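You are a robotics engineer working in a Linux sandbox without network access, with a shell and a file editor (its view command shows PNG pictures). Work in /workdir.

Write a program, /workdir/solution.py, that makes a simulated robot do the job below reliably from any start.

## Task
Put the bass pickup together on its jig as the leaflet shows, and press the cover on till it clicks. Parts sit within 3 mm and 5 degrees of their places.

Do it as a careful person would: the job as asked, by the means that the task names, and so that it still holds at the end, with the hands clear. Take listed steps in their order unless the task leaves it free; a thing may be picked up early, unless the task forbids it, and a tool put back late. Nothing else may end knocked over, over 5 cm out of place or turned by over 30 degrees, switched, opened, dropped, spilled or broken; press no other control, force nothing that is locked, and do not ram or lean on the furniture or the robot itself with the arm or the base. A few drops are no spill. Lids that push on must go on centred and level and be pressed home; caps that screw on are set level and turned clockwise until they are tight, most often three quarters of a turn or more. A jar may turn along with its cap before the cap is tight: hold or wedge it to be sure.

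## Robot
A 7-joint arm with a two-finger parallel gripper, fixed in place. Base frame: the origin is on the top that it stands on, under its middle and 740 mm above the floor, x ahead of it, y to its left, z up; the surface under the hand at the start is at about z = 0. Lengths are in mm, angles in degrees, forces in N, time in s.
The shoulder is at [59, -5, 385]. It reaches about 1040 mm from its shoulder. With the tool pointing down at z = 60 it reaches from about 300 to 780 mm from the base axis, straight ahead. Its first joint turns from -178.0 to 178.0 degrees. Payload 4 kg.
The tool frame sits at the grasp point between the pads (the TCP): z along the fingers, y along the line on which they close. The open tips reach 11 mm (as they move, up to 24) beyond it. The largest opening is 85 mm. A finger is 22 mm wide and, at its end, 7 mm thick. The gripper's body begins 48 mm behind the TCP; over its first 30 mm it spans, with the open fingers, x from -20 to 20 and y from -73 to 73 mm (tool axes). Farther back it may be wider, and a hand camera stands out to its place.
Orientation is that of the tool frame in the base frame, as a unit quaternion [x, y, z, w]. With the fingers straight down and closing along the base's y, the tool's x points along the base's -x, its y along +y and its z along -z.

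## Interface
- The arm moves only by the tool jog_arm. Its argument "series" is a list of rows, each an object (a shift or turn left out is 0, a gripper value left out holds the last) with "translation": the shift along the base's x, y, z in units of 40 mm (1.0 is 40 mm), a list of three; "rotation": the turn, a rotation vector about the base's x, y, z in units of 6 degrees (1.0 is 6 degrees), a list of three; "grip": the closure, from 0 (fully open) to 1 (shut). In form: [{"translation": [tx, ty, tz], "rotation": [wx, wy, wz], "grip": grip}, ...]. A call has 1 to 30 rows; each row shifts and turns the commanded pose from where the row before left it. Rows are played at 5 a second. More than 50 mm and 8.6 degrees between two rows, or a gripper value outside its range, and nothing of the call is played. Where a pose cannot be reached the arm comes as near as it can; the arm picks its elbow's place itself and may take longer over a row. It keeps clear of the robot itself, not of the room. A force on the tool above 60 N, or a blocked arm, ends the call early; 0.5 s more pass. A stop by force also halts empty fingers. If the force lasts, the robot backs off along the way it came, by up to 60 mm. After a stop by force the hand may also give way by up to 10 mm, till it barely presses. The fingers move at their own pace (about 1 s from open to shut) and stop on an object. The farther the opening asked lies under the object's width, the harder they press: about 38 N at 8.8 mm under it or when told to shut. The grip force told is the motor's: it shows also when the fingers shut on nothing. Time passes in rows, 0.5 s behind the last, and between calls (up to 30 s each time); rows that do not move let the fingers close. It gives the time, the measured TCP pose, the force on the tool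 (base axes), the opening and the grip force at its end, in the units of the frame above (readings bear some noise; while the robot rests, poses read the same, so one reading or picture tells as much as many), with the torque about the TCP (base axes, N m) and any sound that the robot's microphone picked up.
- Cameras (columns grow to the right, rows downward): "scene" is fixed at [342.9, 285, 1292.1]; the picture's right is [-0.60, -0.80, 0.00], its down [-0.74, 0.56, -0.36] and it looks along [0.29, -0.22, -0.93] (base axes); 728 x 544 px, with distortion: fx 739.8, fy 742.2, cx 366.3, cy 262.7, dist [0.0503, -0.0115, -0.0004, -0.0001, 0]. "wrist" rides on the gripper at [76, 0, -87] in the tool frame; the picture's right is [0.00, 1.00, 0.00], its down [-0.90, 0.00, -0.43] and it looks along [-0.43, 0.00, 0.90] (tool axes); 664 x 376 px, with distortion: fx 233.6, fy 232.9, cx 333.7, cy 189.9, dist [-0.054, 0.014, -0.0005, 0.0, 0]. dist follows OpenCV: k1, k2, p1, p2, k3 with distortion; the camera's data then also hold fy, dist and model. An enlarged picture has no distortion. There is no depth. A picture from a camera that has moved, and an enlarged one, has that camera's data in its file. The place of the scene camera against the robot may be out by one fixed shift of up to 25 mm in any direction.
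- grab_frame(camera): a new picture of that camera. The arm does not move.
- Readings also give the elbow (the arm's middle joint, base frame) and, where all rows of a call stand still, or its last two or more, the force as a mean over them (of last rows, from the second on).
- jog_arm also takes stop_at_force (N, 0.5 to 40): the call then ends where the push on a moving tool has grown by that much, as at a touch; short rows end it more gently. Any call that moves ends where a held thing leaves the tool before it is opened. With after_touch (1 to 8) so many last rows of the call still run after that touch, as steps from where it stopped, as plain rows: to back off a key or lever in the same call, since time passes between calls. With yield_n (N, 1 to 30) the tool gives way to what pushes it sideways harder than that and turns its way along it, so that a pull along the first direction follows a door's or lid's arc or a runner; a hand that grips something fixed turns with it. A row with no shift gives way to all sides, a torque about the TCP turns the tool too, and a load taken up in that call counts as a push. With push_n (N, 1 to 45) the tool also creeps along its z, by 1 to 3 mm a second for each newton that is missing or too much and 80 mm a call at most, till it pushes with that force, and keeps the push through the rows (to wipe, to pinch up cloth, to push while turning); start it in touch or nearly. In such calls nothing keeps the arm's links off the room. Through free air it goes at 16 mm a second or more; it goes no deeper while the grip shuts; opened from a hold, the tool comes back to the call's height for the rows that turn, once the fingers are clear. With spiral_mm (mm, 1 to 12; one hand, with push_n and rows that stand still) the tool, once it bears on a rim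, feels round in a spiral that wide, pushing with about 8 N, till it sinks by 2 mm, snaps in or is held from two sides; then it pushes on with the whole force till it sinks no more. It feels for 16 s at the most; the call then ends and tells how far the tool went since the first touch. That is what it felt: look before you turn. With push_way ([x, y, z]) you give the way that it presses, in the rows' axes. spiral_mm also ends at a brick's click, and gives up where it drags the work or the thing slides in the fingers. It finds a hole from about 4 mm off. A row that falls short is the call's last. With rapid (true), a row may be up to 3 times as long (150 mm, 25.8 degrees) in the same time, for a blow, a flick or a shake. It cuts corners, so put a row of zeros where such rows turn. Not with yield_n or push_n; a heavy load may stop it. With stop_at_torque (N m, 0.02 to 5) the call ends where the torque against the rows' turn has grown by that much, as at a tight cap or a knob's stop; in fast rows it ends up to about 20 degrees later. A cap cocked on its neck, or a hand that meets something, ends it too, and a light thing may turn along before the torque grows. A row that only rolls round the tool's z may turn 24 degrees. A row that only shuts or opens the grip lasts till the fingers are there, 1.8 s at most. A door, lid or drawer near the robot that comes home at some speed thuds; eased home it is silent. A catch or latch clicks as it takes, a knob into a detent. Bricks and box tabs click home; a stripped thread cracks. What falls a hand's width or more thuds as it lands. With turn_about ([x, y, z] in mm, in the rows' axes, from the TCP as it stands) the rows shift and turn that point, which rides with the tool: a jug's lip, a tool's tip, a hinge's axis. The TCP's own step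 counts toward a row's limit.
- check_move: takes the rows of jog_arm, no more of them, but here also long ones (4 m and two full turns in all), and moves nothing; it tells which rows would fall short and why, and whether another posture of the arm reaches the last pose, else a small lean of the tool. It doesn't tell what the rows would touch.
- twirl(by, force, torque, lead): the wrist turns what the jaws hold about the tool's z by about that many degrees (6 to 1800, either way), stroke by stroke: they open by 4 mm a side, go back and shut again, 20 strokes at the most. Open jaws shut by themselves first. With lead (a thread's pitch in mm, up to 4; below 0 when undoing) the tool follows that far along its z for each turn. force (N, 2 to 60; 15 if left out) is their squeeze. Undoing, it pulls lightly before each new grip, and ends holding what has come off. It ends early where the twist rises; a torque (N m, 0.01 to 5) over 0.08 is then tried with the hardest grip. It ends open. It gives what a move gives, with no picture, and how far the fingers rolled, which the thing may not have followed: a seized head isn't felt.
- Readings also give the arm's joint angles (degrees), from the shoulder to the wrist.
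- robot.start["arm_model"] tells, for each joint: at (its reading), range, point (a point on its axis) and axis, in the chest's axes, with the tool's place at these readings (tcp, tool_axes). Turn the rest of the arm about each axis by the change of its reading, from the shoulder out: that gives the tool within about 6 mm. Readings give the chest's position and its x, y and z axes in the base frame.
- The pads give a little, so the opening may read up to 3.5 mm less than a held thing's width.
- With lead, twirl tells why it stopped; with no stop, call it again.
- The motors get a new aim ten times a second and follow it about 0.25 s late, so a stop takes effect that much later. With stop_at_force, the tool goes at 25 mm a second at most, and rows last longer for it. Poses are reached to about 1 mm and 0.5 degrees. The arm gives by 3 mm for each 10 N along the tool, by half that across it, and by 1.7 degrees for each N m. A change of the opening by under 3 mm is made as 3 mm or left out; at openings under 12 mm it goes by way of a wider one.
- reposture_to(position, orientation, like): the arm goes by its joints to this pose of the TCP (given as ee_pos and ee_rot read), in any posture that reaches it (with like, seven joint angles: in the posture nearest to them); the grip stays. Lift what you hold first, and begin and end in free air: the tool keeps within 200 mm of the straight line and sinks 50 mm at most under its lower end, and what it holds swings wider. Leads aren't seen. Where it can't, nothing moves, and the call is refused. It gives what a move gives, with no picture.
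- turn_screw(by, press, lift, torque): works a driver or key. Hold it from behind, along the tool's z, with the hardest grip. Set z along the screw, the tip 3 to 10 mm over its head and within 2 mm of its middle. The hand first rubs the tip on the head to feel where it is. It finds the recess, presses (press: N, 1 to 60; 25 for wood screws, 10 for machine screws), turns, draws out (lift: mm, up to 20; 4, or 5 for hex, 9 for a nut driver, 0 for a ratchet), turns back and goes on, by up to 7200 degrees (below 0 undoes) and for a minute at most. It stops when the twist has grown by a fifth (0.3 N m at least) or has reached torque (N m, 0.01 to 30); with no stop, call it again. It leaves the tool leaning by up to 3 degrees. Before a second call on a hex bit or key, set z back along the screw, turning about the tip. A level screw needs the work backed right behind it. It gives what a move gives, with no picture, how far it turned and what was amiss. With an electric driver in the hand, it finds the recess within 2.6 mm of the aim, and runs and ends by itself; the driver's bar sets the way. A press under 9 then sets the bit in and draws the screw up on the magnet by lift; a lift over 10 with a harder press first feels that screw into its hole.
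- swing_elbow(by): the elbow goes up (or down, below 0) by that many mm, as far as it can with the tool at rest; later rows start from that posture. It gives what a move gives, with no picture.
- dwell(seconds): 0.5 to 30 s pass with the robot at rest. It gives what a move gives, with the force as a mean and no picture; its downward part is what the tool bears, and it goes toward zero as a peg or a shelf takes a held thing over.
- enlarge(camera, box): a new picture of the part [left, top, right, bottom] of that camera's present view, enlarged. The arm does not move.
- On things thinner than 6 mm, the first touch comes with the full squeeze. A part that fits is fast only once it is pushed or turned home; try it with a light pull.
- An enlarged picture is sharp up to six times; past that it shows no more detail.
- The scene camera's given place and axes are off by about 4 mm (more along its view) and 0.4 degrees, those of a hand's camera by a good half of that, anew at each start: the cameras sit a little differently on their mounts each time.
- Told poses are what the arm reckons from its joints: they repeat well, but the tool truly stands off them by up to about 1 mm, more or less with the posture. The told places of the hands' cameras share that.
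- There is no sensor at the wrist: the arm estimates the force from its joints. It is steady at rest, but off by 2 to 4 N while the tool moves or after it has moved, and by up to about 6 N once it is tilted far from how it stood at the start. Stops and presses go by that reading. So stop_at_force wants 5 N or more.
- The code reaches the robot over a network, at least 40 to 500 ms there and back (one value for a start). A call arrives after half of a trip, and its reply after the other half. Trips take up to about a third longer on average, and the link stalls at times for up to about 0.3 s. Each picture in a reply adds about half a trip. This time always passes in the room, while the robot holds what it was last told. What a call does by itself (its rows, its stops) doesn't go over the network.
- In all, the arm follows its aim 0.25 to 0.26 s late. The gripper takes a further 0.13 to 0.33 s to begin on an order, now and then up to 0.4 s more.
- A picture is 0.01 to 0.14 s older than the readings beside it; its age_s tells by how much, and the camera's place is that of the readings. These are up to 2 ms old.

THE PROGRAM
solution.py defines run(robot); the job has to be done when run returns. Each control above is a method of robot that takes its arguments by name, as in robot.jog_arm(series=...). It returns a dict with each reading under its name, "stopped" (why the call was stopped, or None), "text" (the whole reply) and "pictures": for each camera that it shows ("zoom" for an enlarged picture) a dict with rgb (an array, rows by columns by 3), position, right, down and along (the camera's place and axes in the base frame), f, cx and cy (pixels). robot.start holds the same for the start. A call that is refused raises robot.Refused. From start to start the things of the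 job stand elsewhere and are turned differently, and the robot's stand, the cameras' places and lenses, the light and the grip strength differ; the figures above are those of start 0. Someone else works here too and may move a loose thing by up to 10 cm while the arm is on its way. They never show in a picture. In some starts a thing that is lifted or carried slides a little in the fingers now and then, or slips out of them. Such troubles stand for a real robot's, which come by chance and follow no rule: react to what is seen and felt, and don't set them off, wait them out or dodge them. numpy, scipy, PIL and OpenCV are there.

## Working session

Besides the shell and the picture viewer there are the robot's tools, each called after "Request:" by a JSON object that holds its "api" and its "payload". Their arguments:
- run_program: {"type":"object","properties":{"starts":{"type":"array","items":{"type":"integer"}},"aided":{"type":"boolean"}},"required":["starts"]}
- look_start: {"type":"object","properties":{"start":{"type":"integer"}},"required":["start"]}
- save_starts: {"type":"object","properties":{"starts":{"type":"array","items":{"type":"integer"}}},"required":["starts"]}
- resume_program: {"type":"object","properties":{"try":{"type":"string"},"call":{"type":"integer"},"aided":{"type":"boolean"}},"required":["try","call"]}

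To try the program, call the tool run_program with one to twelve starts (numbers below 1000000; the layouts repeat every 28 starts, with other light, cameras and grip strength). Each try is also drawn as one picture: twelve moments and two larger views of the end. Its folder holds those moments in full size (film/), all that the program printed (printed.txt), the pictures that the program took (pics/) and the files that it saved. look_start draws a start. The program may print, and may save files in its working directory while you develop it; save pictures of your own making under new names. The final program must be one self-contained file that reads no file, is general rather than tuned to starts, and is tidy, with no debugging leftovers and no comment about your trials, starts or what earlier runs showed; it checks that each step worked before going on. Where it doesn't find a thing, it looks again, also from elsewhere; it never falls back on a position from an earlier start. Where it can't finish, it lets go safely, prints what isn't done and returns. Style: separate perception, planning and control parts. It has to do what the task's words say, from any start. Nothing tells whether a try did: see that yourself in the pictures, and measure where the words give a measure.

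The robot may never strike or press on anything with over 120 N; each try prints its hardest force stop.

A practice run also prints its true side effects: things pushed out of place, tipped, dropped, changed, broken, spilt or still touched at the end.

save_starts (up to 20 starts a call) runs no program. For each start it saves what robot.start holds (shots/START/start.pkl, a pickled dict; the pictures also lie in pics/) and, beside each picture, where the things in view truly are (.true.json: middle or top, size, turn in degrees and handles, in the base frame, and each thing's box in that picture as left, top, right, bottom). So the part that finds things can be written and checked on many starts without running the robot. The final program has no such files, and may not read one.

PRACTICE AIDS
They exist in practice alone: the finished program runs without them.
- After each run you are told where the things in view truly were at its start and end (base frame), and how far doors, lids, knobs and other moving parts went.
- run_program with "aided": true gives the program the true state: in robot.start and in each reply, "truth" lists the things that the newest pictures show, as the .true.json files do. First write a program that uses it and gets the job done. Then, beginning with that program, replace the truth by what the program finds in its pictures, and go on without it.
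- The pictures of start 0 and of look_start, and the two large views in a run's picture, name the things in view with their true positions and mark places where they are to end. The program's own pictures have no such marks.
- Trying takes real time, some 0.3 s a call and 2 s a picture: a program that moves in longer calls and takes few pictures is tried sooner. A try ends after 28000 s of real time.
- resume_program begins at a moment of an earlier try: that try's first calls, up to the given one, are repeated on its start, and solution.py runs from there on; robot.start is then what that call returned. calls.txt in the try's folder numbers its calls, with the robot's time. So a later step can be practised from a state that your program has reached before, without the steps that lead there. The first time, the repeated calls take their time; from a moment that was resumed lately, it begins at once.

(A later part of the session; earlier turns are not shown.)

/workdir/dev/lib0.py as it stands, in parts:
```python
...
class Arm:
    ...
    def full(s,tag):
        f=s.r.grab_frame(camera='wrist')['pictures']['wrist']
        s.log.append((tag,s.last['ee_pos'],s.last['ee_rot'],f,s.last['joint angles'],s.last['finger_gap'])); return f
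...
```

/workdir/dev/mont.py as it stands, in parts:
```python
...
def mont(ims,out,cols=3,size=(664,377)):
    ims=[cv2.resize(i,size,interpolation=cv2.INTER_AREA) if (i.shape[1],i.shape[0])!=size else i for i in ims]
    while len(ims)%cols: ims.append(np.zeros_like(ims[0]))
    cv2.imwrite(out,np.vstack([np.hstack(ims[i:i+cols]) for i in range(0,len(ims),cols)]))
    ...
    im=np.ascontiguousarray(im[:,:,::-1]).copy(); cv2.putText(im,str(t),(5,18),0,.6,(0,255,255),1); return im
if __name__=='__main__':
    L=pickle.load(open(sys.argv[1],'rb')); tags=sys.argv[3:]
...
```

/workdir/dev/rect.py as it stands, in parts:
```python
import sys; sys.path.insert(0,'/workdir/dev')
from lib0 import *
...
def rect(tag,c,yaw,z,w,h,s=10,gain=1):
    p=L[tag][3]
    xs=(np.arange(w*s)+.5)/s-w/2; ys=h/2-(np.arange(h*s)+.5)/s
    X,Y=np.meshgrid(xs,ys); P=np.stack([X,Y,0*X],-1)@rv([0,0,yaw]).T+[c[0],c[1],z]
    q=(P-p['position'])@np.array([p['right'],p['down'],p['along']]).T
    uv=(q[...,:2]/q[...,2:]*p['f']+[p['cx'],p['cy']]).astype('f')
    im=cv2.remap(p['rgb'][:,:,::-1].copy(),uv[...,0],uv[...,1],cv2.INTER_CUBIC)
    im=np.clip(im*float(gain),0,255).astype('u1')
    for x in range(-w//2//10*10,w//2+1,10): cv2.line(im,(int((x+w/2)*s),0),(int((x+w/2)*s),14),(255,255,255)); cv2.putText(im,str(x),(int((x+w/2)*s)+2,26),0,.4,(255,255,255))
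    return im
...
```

View /workdir/v/a.png

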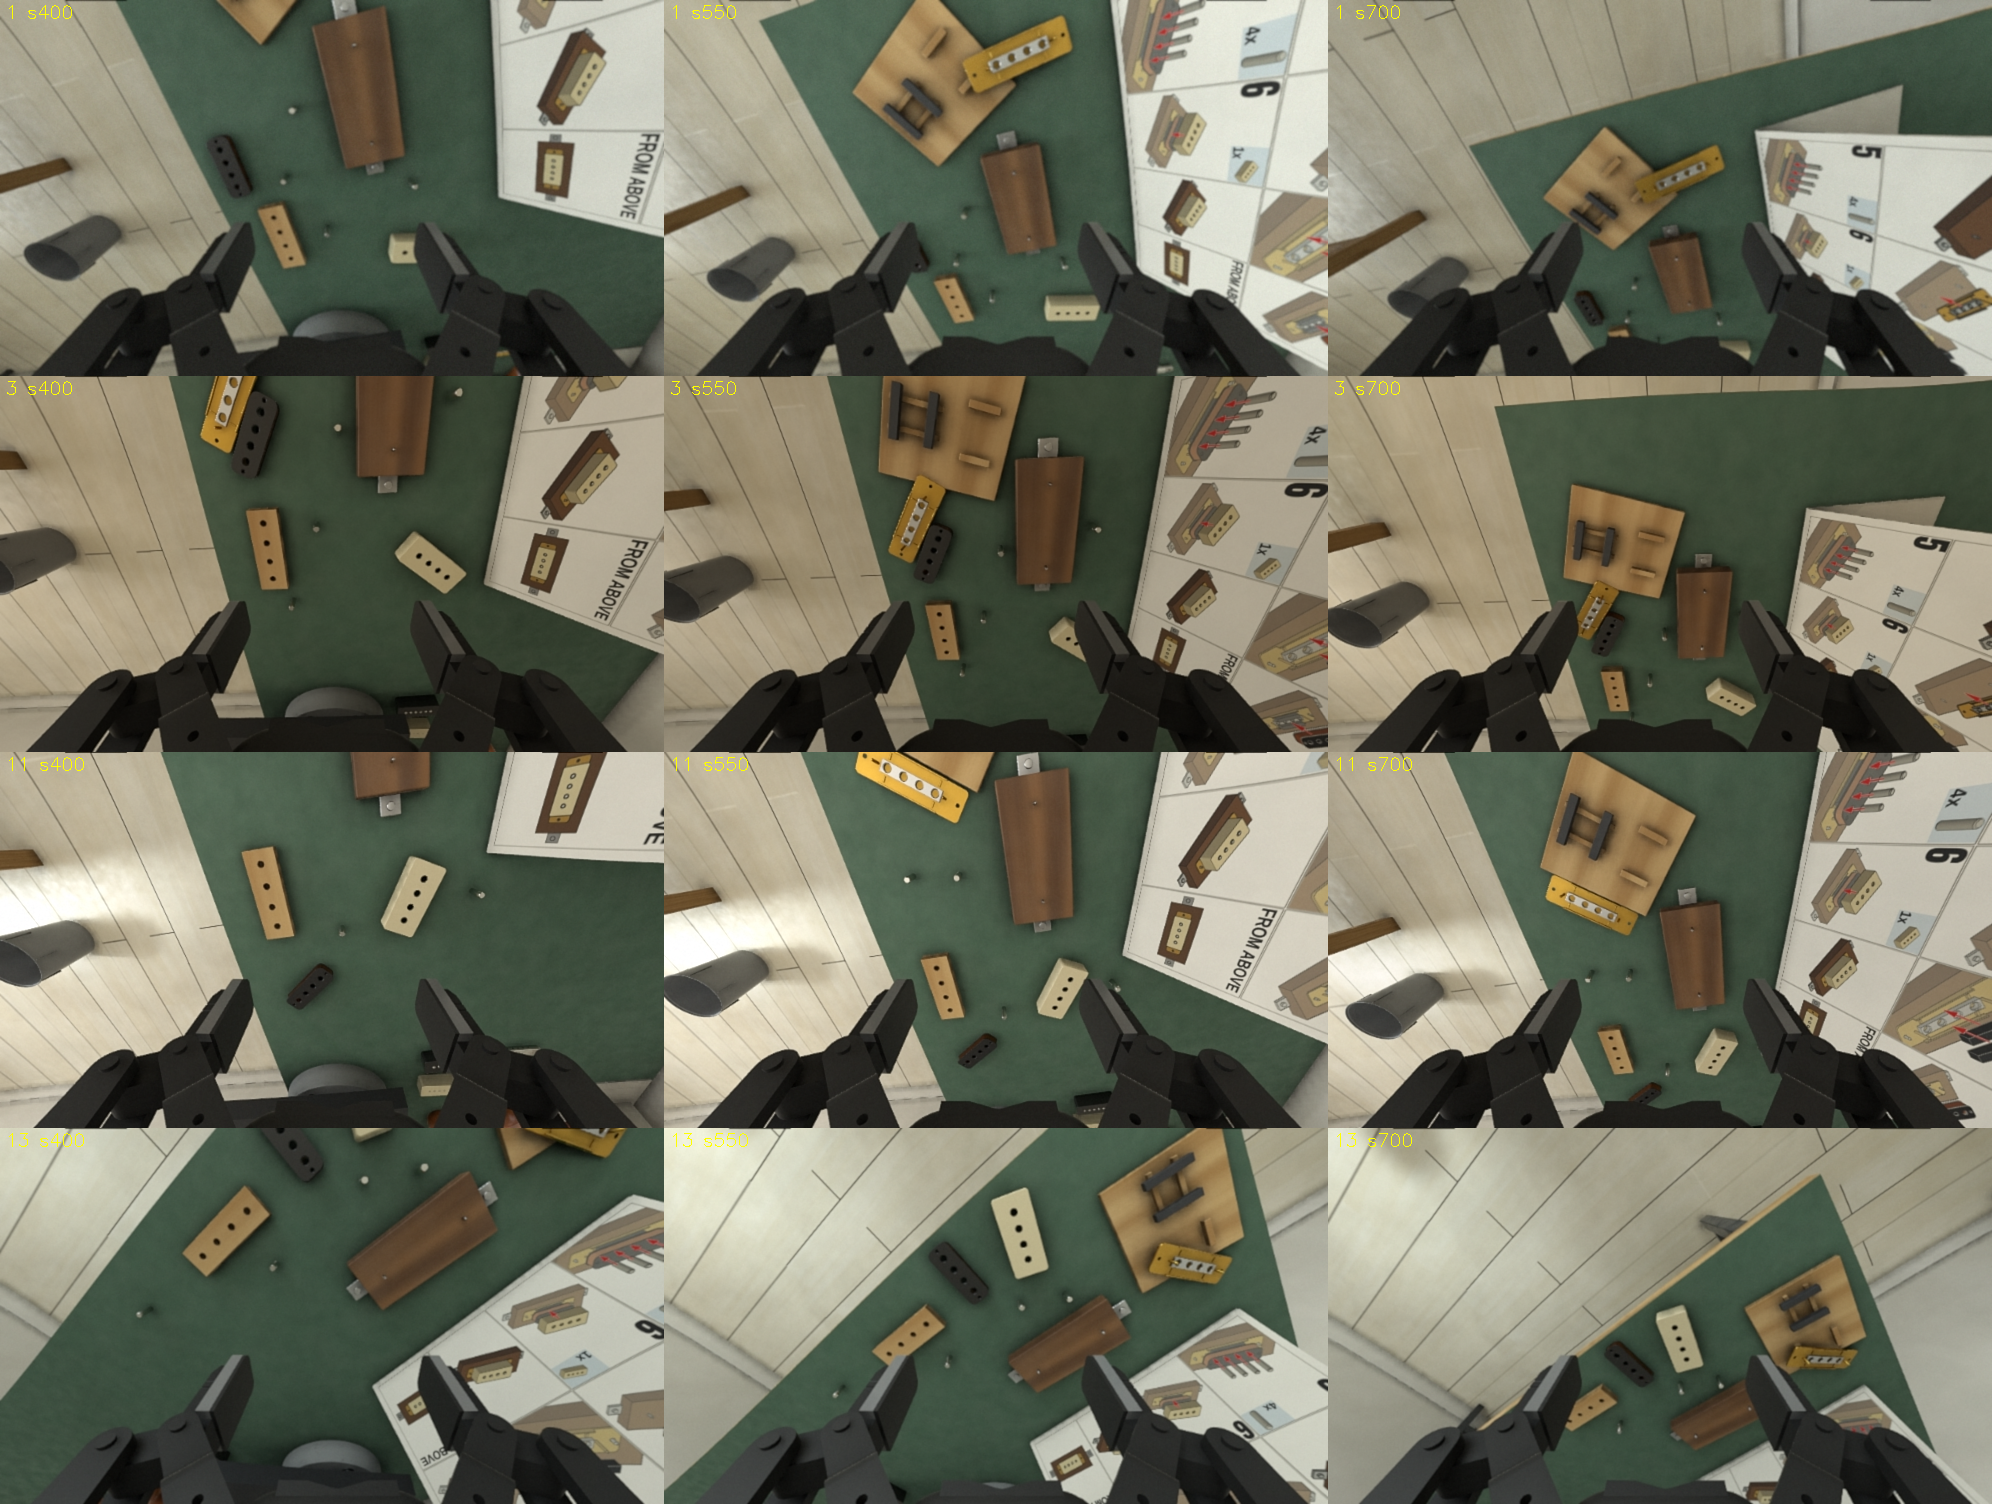

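```bash
cd /workdir; mkdir -p dev/src; cat > dev/src/10_geometry.py <<'E'


# ======================================================================================
# Geometry: poses are 4 x 4 matrices, lengths are mm, angles are degrees
# ======================================================================================

EX, EY, EZ = np.eye(3)


def turn(vector):
    """Rotation matrix of a rotation vector."""
    return cv2.Rodrigues(np.radians(np.asarray(vector, float)))[0]


def turn_vector(matrix):
    return Rotation.from_matrix(matrix).as_rotvec(degrees=True)


def pose(position=(0, 0, 0), rotation=None):
    result = np.eye(4)
    result[:3, 3] = position
    if rotation is not None:
        result[:3, :3] = rotation
    return result


def flat_pose(x, y, z=0.0, yaw=0.0):
    return pose((x, y, z), turn((0, 0, yaw)))


def spin(vector):
    return pose(rotation=turn(vector))


def shifted(frame, offset):
    """The pose moved along the base axes."""
    return pose(offset) @ frame


def inverse(frame):
    return pose(-frame[:3, :3].T @ frame[:3, 3], frame[:3, :3].T)


def apply(frame, points):
    return np.asarray(points, float) @ frame[:3, :3].T + frame[:3, 3]


def unit(vectors):
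    return vectors / np.maximum(np.linalg.norm(vectors, axis=-1, keepdims=True), 1e-9)


def dot(a, b):
    return np.einsum("...i,...i->...", a, b)


def wrap(angle, period=360.0):
    return (angle + period / 2) % period - period / 2


def heading(vector):
    return float(np.degrees(np.arctan2(vector[1], vector[0])))


def yaw_of(frame):
    return heading(frame[:3, 0])


def tilt_of(frame):
    return float(np.degrees(np.arccos(np.clip(frame[2, 2], -1, 1))))


def distance(a, b):
    return float(np.linalg.norm(a[:3, 3] - b[:3, 3]))


def angle_between(a, b):
    return float(np.linalg.norm(turn_vector(a[:3, :3] @ b[:3, :3].T)))


def levelled(frame, z=None):
    x, y, height = frame[:3, 3]
    return flat_pose(x, y, height if z is None else z, yaw_of(frame))


def box(x, y, z):
    """A box from its three spans; a single number stands for a span around zero."""
    return np.array([(-s, s) if np.isscalar(s) else sorted(s) for s in (x, y, z)], float).T


def corners(block):
    return np.array(list(itertools.product(*block.T)))
E
cat > dev/geo.py <<'E'
"""Measures the part geometry from the exploration pictures."""
import itertools, pickle, sys, cv2, numpy as np
from scipy.spatial.transform import Rotation
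from scipy.optimize import least_squares
exec(open('/workdir/dev/src/10_geometry.py').read())
sys.path.insert(0,'/workdir/dev'); from mont import mont
class Shape:
    def __init__(s): s.rows=[]; s.blocks=[]
    def edge(s,P,T,A,B,bevel=0,crease=False,owner=-1):
        P=np.atleast_2d(P); n=len(P); b=lambda v:np.broadcast_to(v,(n,3))
        s.rows.append(np.c_[P-bevel*(b(A)+b(B)),b(T),b(A),b(B),np.full(n,bevel),np.full(n,crease),np.full(n,owner)])
    def prism(s,c,hx,hy,r,z0,z1,bevel=0,crease=False,foot=True,n=(24,8,3),keep=None):
        P=[];N=[]
        for k in range(4):
            a,b=(hx,hy) if k%2==0 else (hy,hx); R=turn((0,0,90*k)); m=n[1] if k%2==0 else n[0]
            t=((np.arange(m)+.5)/m*2-1)*(b-max(r,1))
            P.append(np.c_[np.full(m,a),t,0*t]@R.T);N.append(np.tile(R[:,0],(m,1)))
            if n[2]:
                w=(np.arange(n[2])+.5)/n[2]*np.pi/2; d=np.c_[np.cos(w),np.sin(w),0*w]
                P.append((d*r+[a-r,b-r,0])@R.T);N.append(d@R.T)
        P=np.vstack(P)+[c[0],c[1],0];N=np.vstack(N)
        if keep is not None: k=keep(N,np.arange(len(N))); P=P[k];N=N[k]
        o=len(s.blocks); s.blocks.append(box((c[0]-hx,c[0]+hx),(c[1]-hy,c[1]+hy),(z0,z1)))
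        s.edge(P+z1*EZ,np.cross(EZ,N),EZ,N,bevel,crease,o)
        if foot: s.edge(P+z0*EZ,np.cross(EZ,N),-EZ,N,bevel,False,o)
        return o
    def ring(s,x,r,z,face,inward,crease,o,n=16,y=0):
        w=np.arange(n)/n*2*np.pi; d=np.c_[np.cos(w),np.sin(w),0*w]
        s.edge(d*r+[x,y,z],np.cross(EZ,d),face*EZ,-d if inward else d,0,crease,o)
    def done(s): s.E=np.vstack(s.rows); return s
G=dict(jl=85,jw=40,jh=20,jb=1.,tl=103,tw=11,th=3,
 pl=63,pw=19,pr=5,pt=1.5,phx=56,phr=2.2,kl=36,kw=6.4,kh=5,khr=4.3,khz=4.3,pitch=19,rh=4.5,rl=36,
 cl=45.3,cw=16,cr=8,ch=14,chr=4.3,chz=13.2,csx=40,csr=1.9,
 vl=48.3,vw=21.3,vr=4,vh=24,vb=.6,vhr=4.5,vt=1.5,
 bl=28,bw=5,bh=8,bb=.4,sl=70,sw=75,sh=8,dl=60,dw=20,dh=14,dp=28,dr=4.5,qr=3.3,qR=4,qz=1.)
def models(g):
    g=type('g',(),g); M={}
    s=Shape(); s.prism((0,0),g.jl,g.jw,g.jb,0,g.jh,g.jb,n=(30,14,0))
    for k in(-1,1): s.prism((k*(g.tl-20),0),20,g.tw,0,0,g.th,0,True,False,n=(8,6,0))
    M['jig']=s.done()
    s=Shape(); o=s.prism((0,0),g.pl,g.pw,g.pr,0,g.pt,.0,n=(30,10,3))
    for k in(-1,1): s.ring(k*g.phx,g.phr,g.pt,1,True,False,o); s.ring(k*g.phx,g.phr,0,-1,True,False,o)
    o=s.prism((0,0),g.kl,g.kw,0,g.pt,g.kh,0,True,False,n=(20,5,0))
    for k in(-1.5,-.5,.5,1.5): s.ring(k*g.pitch,g.khr,g.khz,1,True,True,o,12)
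    for k in(-1,1):
        o=len(s.blocks); s.blocks.append(box(g.rl+1,(k*(g.pw-1.5),k*(g.pw+.4)),(g.pt-.4,g.rh)))
        t=np.linspace(-33,33,16); s.edge(np.c_[t,0*t+k*g.pw,0*t+g.rh],EX,EZ,k*EY,0,False,o)
    M['plate']=s.done()
    s=Shape(); o=s.prism((0,0),g.cl,g.cw,g.cr,0,g.ch,.0,n=(24,6,4))
    for k in(-1.5,-.5,.5,1.5): s.ring(k*g.pitch,g.chr,g.chz,1,True,True,o,14)
    for k in(-1,1): s.ring(k*g.csx,g.csr,g.chz,1,True,True,o,10)
    M['coil']=s.done()
    s=Shape(); o=s.prism((0,0),g.vl,g.vw,g.vr,0,g.vh,g.vb,n=(24,10,2))
    for k in(-1.5,-.5,.5,1.5): s.ring(k*g.pitch,g.vhr,g.vh,1,True,True,o,14)
    M['cover']=s.done()
    s=Shape(); s.prism((0,0),g.bl,g.bw,0,0,g.bh,g.bb,n=(20,6,0)); M['bar']=s.done()
    s=Shape(); s.prism((0,0),g.sl,g.sw,0,0,g.sh,.8,n=(24,24,0)); M['rest']=s.done()
    s=Shape(); o=s.prism((0,0),g.dl,g.dw,0,0,g.dh,.8,n=(24,10,0))
    for k in(-1.5,-.5,.5,1.5): s.ring(k*g.dp,g.dr,g.dh,1,True,True,o,14)
    M['block']=s.done()
    s=Shape(); s.ring(0,g.qr,26,1,False,True,-1,24); s.ring(0,g.qR,g.qz,-1,False,False,-1,24)
    t=np.linspace(3,23,12)
    for k in range(4):
        R=turn((0,0,90*k)); s.edge(np.c_[0*t,0*t,t]+g.qR*(R[:,0]+R[:,1]),EZ,R[:,0],R[:,1],g.qR)
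    M['pole']=s.done()
    return M
def contour(s,C):
    E=s.E;P,T,A,B=E[:,0:3],E[:,3:6],E[:,6:9],E[:,9:12]; v=C-P
    a,b=dot(A,v)>0,dot(B,v)>0
    m=unit(np.cross(T,v)); m*=np.where(dot(m,A+B)<0,-1,1)[:,None]
    ok=(a!=b)|(a&b&(E[:,13]>0))
    X=P+E[:,12:13]*m
    for i,bl in enumerate(s.blocks):
        d=C-X; d[np.abs(d)<1e-9]=1e-9; t=(bl[:,None]-X)/d
        ok&=~((np.maximum(t.min(0).max(1),.002)<t.max(0).min(1))&(E[:,14]!=i))
    return X,T,ok
class View:
    def __init__(s,p):
        s.rgb=p['rgb']; s.f=p['f']; s.c=np.array([p['cx'],p['cy']])
        s.told=pose(p['position'],Rotation.from_matrix(np.array([p['right'],p['down'],p['along']]).T).as_matrix())
        s.im=cv2.GaussianBlur(np.log(s.rgb.astype('f')+25),(0,0),1)
    def px(s,Xc): return Xc[...,:2]/Xc[...,2:]*s.f+s.c
def measure(v,Xc,Tc,reach):
    uv=v.px(Xc); t=unit(v.px(Xc+.1*Tc)-uv); n=t[:,::-1]*[1,-1]
    R=max(3,int(reach*v.f/np.median(Xc[:,2]))); o=np.arange(-R-1,R+2)
    q=(uv[:,None,None]+n[:,None,None]*o[None,None,:,None]+t[:,None,None]*np.array([-2,0,2])[None,:,None,None]).astype('f')
    pr=cv2.remap(v.im,q[...,0].reshape(len(uv),-1),q[...,1].reshape(len(uv),-1),cv2.INTER_LINEAR,borderMode=cv2.BORDER_REPLICATE).reshape(len(uv),3,-1,3).mean(1)
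    g=np.linalg.norm(pr[:,2:]-pr[:,:-2],axis=2); o=o[1:-1]
    pk=(g[:,1:-1]>=g[:,2:])&(g[:,1:-1]>=g[:,:-2])
    i=(g[:,1:-1]*pk*np.exp(-(o[1:-1]/R)**2)).argmax(1)+1; r=np.arange(len(uv))
    a,b,c=g[r,i-1],g[r,i],g[r,i+1]; d=o[i]+np.clip(.5*(a-c)/np.minimum(a-2*b+c,-1e-6),-.5,.5)
    e=uv+n*d[:,None]; H,W=v.im.shape[:2]
    ok=(b>.04)&pk[r,i-1]&(e[:,0]>3)&(e[:,0]<W-4)&(e[:,1]>3)&(e[:,1]<H-4)
    ray=np.c_[(e-v.c)/v.f,np.ones(len(e))]
    return unit(np.cross(ray,np.c_[t,0*d])),ok,e
L={l[0]:l for l in pickle.load(open('/workdir/runs/004_start5/log.pkl','rb'))}
OB=[('jig',[251,-449,0,-45.5],['jig%d'%k for k in range(11)]),('plate',[400,-419,0,53.5],['plate%d'%k for k in range(4)]+['rest1','jig0']),
 ('coil',[326,-330,0,-43],['coil%d'%k for k in range(4)]+['jig0']),('cover',[25,-280,0,-46],['cover%d'%k for k in range(4)]),
 ('bar',[491,-486,14,136],['bars0','bars1','bars2']),('bar',[519,-457,14,136],['bars0','bars1','bars2']),('rest',[480,-496,0,136],['rest0','rest1','rest2']),
 ('block',[240,-205,0,135],['block0','block1']),('pole',[168,-214,0,0],['pole1','pole2','pole3'])]
V={t:View(L[t][3]) for o in OB for t in o[2]}; VT=list(V)
keys=[k for k in G if k not in('pitch','bb','vt','rl','bh')]
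x=np.r_[np.zeros(8),np.array([o[1] for o in OB],float).ravel(),[G[k] for k in keys],np.zeros(6*len(VT))]; x0=x.copy()
nO=len(OB)*4
def unpack(x):
    g=dict(G); g.update(zip(keys,x[8+nO:8+nO+len(keys)])); w=x[8+nO+len(keys):].reshape(-1,6)
    cams={t:V[t].told@pose(x[:3]+w[i,:3],turn(x[3:6]+w[i,3:])) for i,t in enumerate(VT)}
    return models(g),[flat_pose(*r) for r in x[8:8+nO].reshape(-1,4)],cams,g
def pts(M,P,cams,i,t):
    F=inverse(cams[t])@P[i]; X,T,ok=contour(M[OB[i][0]],inverse(F)[:3,3]); return apply(F,X),T@F[:3,:3].T,ok
sig=np.r_[[3]*3,[.5]*3,1e-6,1e-6,np.tile([5,5,.15,5],len(OB)),[3]*len(keys),np.tile([.2,.2,.2,.04,.04,.04],len(VT))]
if __name__=='__main__':
  for reach in(4,3,2,1.2,.8,.6):
    M,P,cams,g=unpack(x); obs=[]
    for i,o in enumerate(OB):
        for t in o[2]:
            X,T,ok=pts(M,P,cams,i,t); m,k,e=measure(V[t],X,T,reach); obs.append((i,t,m,ok&k,e))
    def res(x):
        M,P,cams,g=unpack(x); return np.concatenate([dot(pts(M,P,cams,i,t)[0],m)[k] for i,t,m,k,e in obs])
    r=res(x); J=np.array([(res(x+1e-3*d)-r)/1e-3 for d in np.eye(len(x))]).T; d=np.zeros(len(x))
    for it in range(10):
        w=1/(1+((r+J@d)/(reach*.2))**2)**2/.3**2
        d=-np.linalg.solve(J.T@(J*w[:,None])+np.diag(sig**-2.),J.T@(w*r)+(x-x0)/sig**2)
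    x=x+d; print(reach,np.median(np.abs(res(x))).round(3),x[:6].round(2))
  M,P,cams,g=unpack(x); print({k:round(float(v),2) for k,v in g.items()}); print(x[8:8+nO].reshape(-1,4).round(2))
  w=x[8+nO+len(keys):].reshape(-1,6); print('view noise',w.std(0).round(3))
  for i,t in enumerate(VT): print(t,w[i].round(2),end='; ')
  ims={t:cv2.resize(np.clip(V[t].rgb[:,:,::-1]*1.3,0,255).astype('u1'),None,fx=1.5,fy=1.5) for t in V}
  for i,t,m,k,e in obs:
    X,T,ok=pts(M,P,cams,i,t); rr=dot(X,m)
    for p,a,b,c in zip(V[t].px(X),ok,k,rr):
        if a: cv2.circle(ims[t],tuple(int(v) for v in ((p+.5)*1.5-.5)*16),20,(0,255,0) if b and abs(c)<.15 else (0,0,255),-1,cv2.LINE_AA,4)
  mont([ims[t] for t in('jig4','plate1','coil1','cover3','pole1','bars1')],'/workdir/v/a.png',2,(996,565))
E
time python3 dev/geo.py
```

```text
4 0.124 [ 1.25  0.97  1.44 -0.17 -0.15 -0.31]
3 0.071 [ 1.27  1.15  1.11 -0.16 -0.14 -0.27]
2 0.062 [ 1.17  0.98  1.12 -0.22 -0.05 -0.3 ]
1.2 0.058 [ 1.06  0.92  0.91 -0.25  0.01 -0.35]
0.8 0.052 [ 1.    1.06  0.54 -0.25  0.03 -0.38]
0.6 0.051 [ 0.92  1.11  0.38 -0.25  0.06 -0.4 ]
{'jl': 85.15, 'jw': 40.27, 'jh': 20.13, 'jb': 2.14, 'tl': 103.33, 'tw': 12.32, 'th': 3.33, 'pl': 63.15, 'pw': 19.09, 'pr': 5.39, 'pt': 1.96, 'phx': 56.48, 'phr': 2.49, 'kl': 36.21, 'kw': 6.37, 'kh': 5.48, 'khr': 4.11, 'khz': 5.13, 'pitch': 19.0, 'rh': 3.33, 'rl': 36.0, 'cl': 45.64, 'cw': 15.89, 'cr': 8.84, 'ch': 13.48, 'chr': 4.04, 'chz': 13.13, 'csx': 40.53, 'csr': 1.71, 'vl': 48.58, 'vw': 21.67, 'vr': 4.34, 'vh': 24.42, 'vb': 1.24, 'vhr': 4.37, 'vt': 1.5, 'bl': 27.97, 'bw': 4.84, 'bh': 8.0, 'bb': 0.4, 'sl': 70.19, 'sw': 75.29, 'sh': 7.63, 'dl': 60.79, 'dw': 20.36, 'dh': 12.56, 'dp': 28.17, 'dr': 4.18, 'qr': 3.2, 'qR': 4.03, 'qz': 0.87}
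[[ 2.5179e+02 -4.4954e+02  4.0000e-02 -4.4970e+01]
 [ 4.0046e+02 -4.1986e+02  5.0000e-02  5.3500e+01]
 [ 3.2605e+02 -3.3074e+02 -3.0000e-02 -4.3210e+01]
 [ 2.5400e+01 -2.7998e+02 -1.0000e-02 -4.5680e+01]
 [ 4.9131e+02 -4.8619e+02  1.4020e+01  1.3567e+02]
 [ 5.1925e+02 -4.5749e+02  1.3970e+01  1.3569e+02]
 [ 4.8102e+02 -4.9682e+02  3.0000e-02  1.3573e+02]
 [ 2.4119e+02 -2.0571e+02 -0.0000e+00  1.3504e+02]
 [ 1.6854e+02 -2.1509e+02  0.0000e+00 -0.0000e+00]]
view noise [0.116 0.061 0.073 0.007 0.015 0.006]
jig0 [-0.1  -0.07  0.13  0.01 -0.01 -0.01]; jig1 [-0.19  0.02  0.08 -0.01 -0.03 -0.  ]; jig2 [ 0.17  0.01 -0.06  0.    0.03  0.  ]; jig3 [ 0.02 -0.04 -0.1   0.01  0.01 -0.01]; jig4 [ 0.08  0.03 -0.04 -0.    0.01  0.  ]; jig5 [-0.07  0.01 -0.1   0.   -0.01 -0.  ]; jig6 [-0.07  0.01 -0.01 -0.   -0.01 -0.01]; jig7 [ 0.1  -0.03 -0.04  0.01  0.01  0.01]; jig8 [ 0.25  0.1  -0.01 -0.01  0.03  0.01]; jig9 [ 0.09  0.06  0.04 -0.01  0.01  0.  ]; jig10 [ 0.07  0.01  0.16 -0.    0.01  0.01]; plate0 [-0.06 -0.07  0.04  0.   -0.01 -0.01]; plate1 [ 0.12 -0.04 -0.16  0.01  0.01  0.  ]; plate2 [-0.33 -0.07  0.01  0.01 -0.04 -0.01]; plate3 [-0.01 -0.12  0.05  0.02 -0.    0.  ]; rest1 [ 0.02  0.06  0.06 -0.    0.   -0.02]; coil0 [ 0.04 -0.02  0.02  0.    0.    0.  ]; coil1 [-0.09 -0.04  0.09  0.   -0.01  0.01]; coil2 [ 0.06 -0.1  -0.14  0.01  0.01  0.  ]; coil3 [-0.02  0.15  0.02 -0.02 -0.   -0.  ]; cover0 [ 0.08  0.05 -0.12  0.    0.    0.  ]; cover1 [-0.11 -0.07  0.04  0.01 -0.01 -0.  ]; cover2 [ 0.09  0.12 -0.04 -0.01  0.01  0.  ]; cover3 [-0.09  0.01  0.1  -0.   -0.01 -0.  ]; bars0 [ 0.06  0.05  0.01 -0.01  0.01  0.  ]; bars1 [-0.11  0.04  0.04 -0.   -0.01 -0.  ]; bars2 [-0.1  -0.05 -0.02  0.   -0.01  0.  ]; rest0 [ 0.19  0.05  0.02 -0.01  0.03  0.01]; rest2 [-0.06 -0.   -0.07 -0.   -0.01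 -0.01]; block0 [ 0.1   0.   -0.07  0.    0.01  0.  ]; block1 [-0.1  -0.03  0.06  0.   -0.01 -0.  ]; pole1 [ 0.09  0.03 -0.   -0.    0.01  0.  ]; pole2 [-0.09 -0.06  0.01  0.01 -0.01  0.  ]; pole3 [-0.03  0.01 -0.   -0.   -0.   -0.  ]; 
real	0m47.763s
user	0m44.039s
sys	0m0.429s
```

View /workdir/v/a.png

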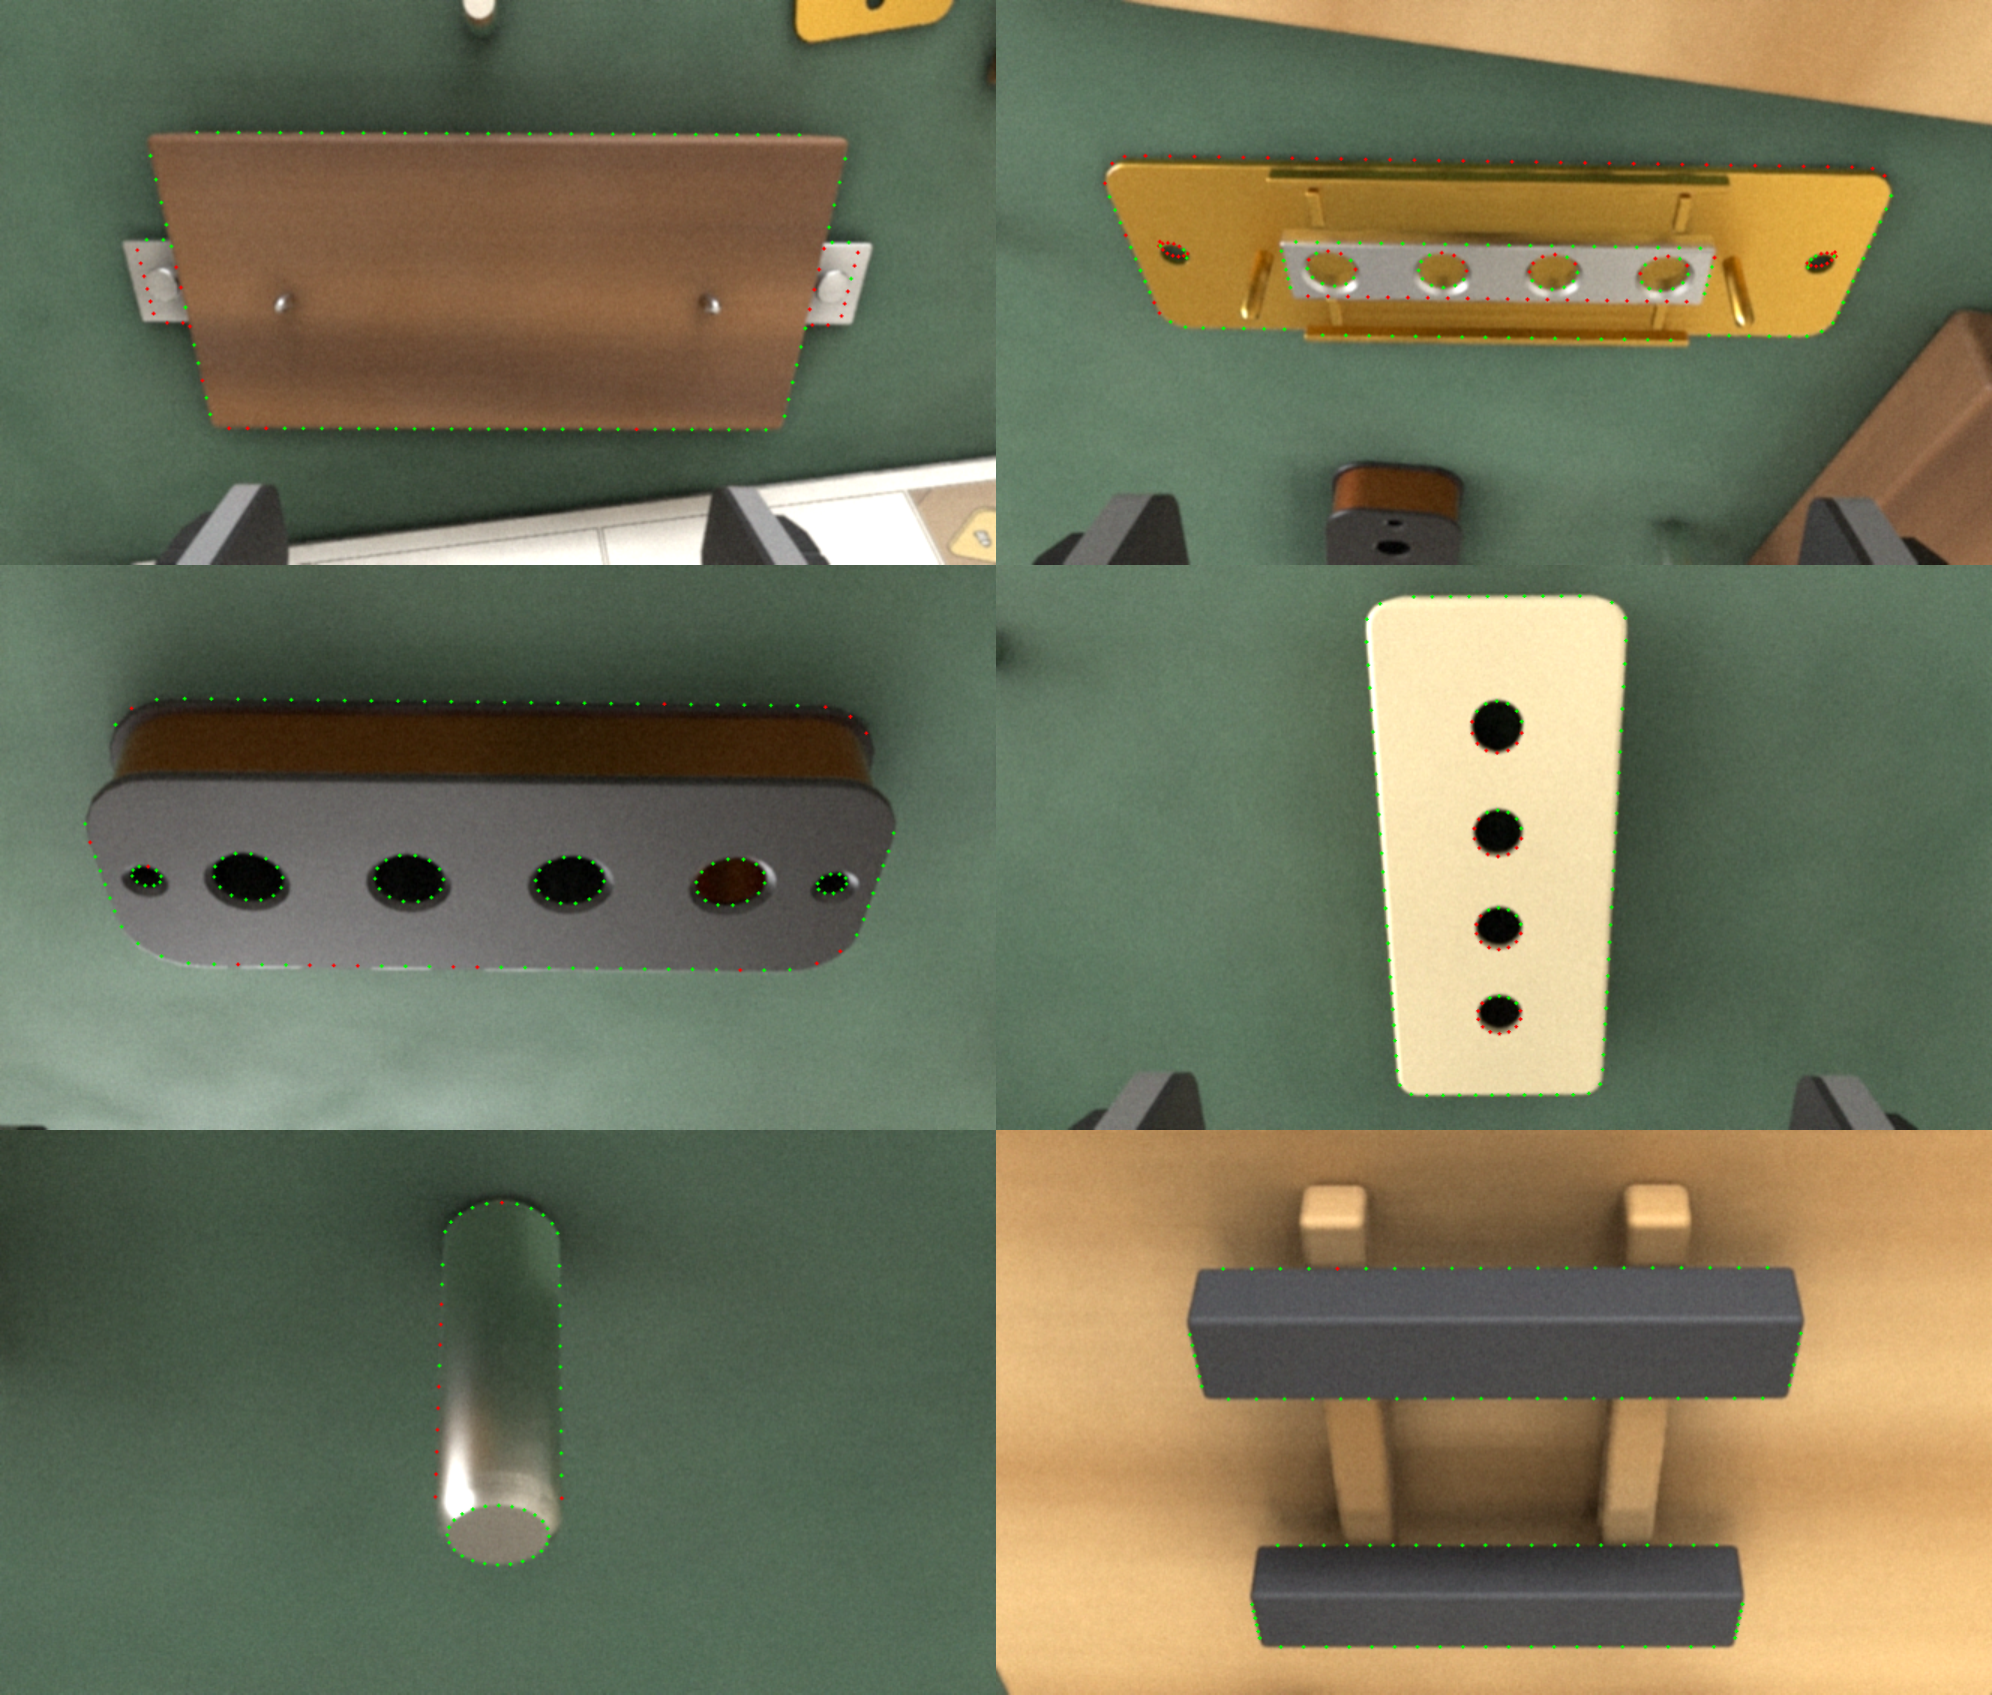

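```bash
cd /workdir; python3 - <<'E'
s=open('dev/geo.py').read()
s=s.replace("jb=1.,tl=103,tw=11","jb=2.,tl=107,tw=12").replace("pt=1.5,phx=56,phr=2.2","pt=2,phx=56.2,phr=2.2").replace("kh=5,khr=4.3,khz=4.3,pitch=19,rh=4.5","kh=6,khr=4.2,khz=5.2,pitch=19,rh=5.8,rw=19")
s=s.replace("o=s.prism((0,0),g.pl,g.pw,g.pr,0,g.pt,.0,n=(30,10,3))","o=s.prism((0,0),g.pl,g.pw,g.pr,0,g.pt,.0,True,False,n=(30,10,3),keep=lambda N,i:~((i%46>=13+5)&(i%46<13+25)))")
s=s.replace("s.ring(k*g.phx,g.phr,g.pt,1,True,False,o); s.ring(k*g.phx,g.phr,0,-1,True,False,o)","s.ring(k*g.phx,g.phr,g.pt,1,True,True,o)")
s=s.replace("0*t+k*g.pw,0*t+g.rh],EX,EZ,k*EY,0,False,o)","0*t+k*g.rw,0*t+g.rh],EX,EZ,k*EY,0,True,o)")
s=s.replace("s.ring(k*g.pitch,g.vhr,g.vh,1,True,True,o,14)","s.ring(k*g.pitch,g.vhr,g.vh,1,True,False,o,14); s.ring(k*g.pitch,g.vhr,g.vh-g.vt,-1,True,False,o,14)")
s=s.replace("'bb','vt','rl'","'bb','rl'")
s=s.replace("np.log(s.rgb.astype('f')+25)","s.rgb.astype('f')").replace("g=np.linalg.norm(pr[:,2:]-pr[:,:-2],axis=2);","g=np.linalg.norm(pr[:,2:]-pr[:,:-2],axis=2)/(pr.mean((1,2))[:,None]+25);")
s=s.replace("for i,t in enumerate(VT): print(t,w[i].round(2),end='; ')","pickle.dump((x[:6],P,cams),open('/workdir/dev/geo.pkl','wb'))")
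s=s.replace("print(x[8:8+nO].reshape(-1,4).round(2))","").replace("('jig4','plate1','coil1','cover3','pole1','bars1')","('plate1','plate3')")
open('dev/geo.py','w').write(s)
E
python3 dev/geo.py; cat > dev/fing.py <<'E'
exec(open('/workdir/dev/geo.py').read().split("if __name__")[0])
c,P,cams=pickle.load(open('/workdir/dev/geo.pkl','rb'))
ims=[]
for t in('fing0','fing0.5','fing0.8'):
    l=L[t]; v=View(l[3]); gap=l[5]; tool=pose(l[1],Rotation.from_quat(l[2]).as_matrix())
    cam=v.told@pose(c[:3],turn(c[3:6])); F=inverse(cam)@tool
    if t=='fing0': print((inverse(tool)@cam).round(4))
    tip=np.sqrt(57.5**2-(gap/2-5.5)**2)-33
    ys,zs=np.meshgrid(gap/2+np.arange(-100,280)/12,tip+np.arange(60,-560,-1)/12)
    uv=v.px(apply(F,np.stack([0*ys+11,ys,zs],-1))).astype('f')
    im=np.clip(cv2.remap(v.rgb[:,:,::-1].copy(),uv[...,0],uv[...,1],cv2.INTER_CUBIC)*2.,0,255).astype('u1')
    for y in(0,7,14): cv2.line(im,(100+12*y,0),(100+12*y,620),(0,0,255))
    for z in(0,10,20,30,37.5): cv2.line(im,(0,60+int(12*z)),(380,60+int(12*z)),(0,0,255))
    ims.append(im)
v=V['rest0']; F=inverse(cams['rest0'])@P[6]
xs,ys=np.meshgrid(np.arange(-310,310)/4,np.arange(310,-310,-1)/4); uv=v.px(apply(F,np.stack([xs,ys,0*xs+15],-1))).astype('f')
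im=cv2.remap(v.rgb[:,:,::-1].copy(),uv[...,0],uv[...,1],cv2.INTER_CUBIC)
for k in range(-70,71,10): cv2.line(im,(310+4*k,0),(310+4*k,12),(0,0,255)); cv2.line(im,(0,310-4*k),(12,310-4*k),(0,0,255))
ims.append(im)
a=cv2.imread('/workdir/v/a.png'); b=np.hstack(ims); b=np.pad(b,((0,0),(0,a.shape[1]-b.shape[1]),(0,0)))
cv2.imwrite('/workdir/v/a.png',np.vstack([a,b]))
E
python3 dev/fing.py
```

```text
4 0.116 [ 1.17  1.19  0.75 -0.2  -0.1  -0.15]
3 0.066 [ 1.14  1.42  0.45 -0.16 -0.05 -0.26]
2 0.06 [ 1.02  1.28  0.48 -0.19  0.01 -0.34]
1.2 0.052 [ 0.93  1.2   0.32 -0.22  0.06 -0.4 ]
0.8 0.047 [ 0.92  1.17  0.3  -0.24  0.07 -0.4 ]
0.6 0.044 [ 0.89  1.16  0.27 -0.24  0.07 -0.4 ]
{'jl': 85.19, 'jw': 40.24, 'jh': 20.0, 'jb': 2.13, 'tl': 106.95, 'tw': 12.15, 'th': 3.53, 'pl': 63.12, 'pw': 18.99, 'pr': 5.32, 'pt': 2.07, 'phx': 56.06, 'phr': 2.21, 'kl': 36.04, 'kw': 6.25, 'kh': 6.18, 'khr': 4.16, 'khz': 5.26, 'pitch': 19.0, 'rh': 4.95, 'rw': 19.0, 'rl': 36.0, 'cl': 45.66, 'cw': 15.92, 'cr': 8.92, 'ch': 13.57, 'chr': 4.11, 'chz': 13.2, 'csx': 40.64, 'csr': 1.75, 'vl': 48.54, 'vw': 21.62, 'vr': 4.27, 'vh': 24.57, 'vb': 1.31, 'vhr': 4.51, 'vt': 2.14, 'bl': 28.02, 'bw': 4.91, 'bh': 8.0, 'bb': 0.4, 'sl': 70.17, 'sw': 75.28, 'sh': 7.57, 'dl': 60.78, 'dw': 20.33, 'dh': 12.6, 'dp': 28.19, 'dr': 4.26, 'qr': 3.2, 'qR': 4.03, 'qz': 0.89}
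view noise [0.117 0.061 0.057 0.008 0.015 0.007]
[[ 6.70000e-03 -9.01200e-01 -4.33400e-01  7.44942e+01]
 [ 1.00000e+00  7.20000e-03  5.00000e-04  2.90100e-01]
 [ 2.70000e-03 -4.33400e-01  9.01200e-01 -8.72543e+01]
 [ 0.00000e+00  0.00000e+00  0.00000e+00  1.00000e+00]]
```

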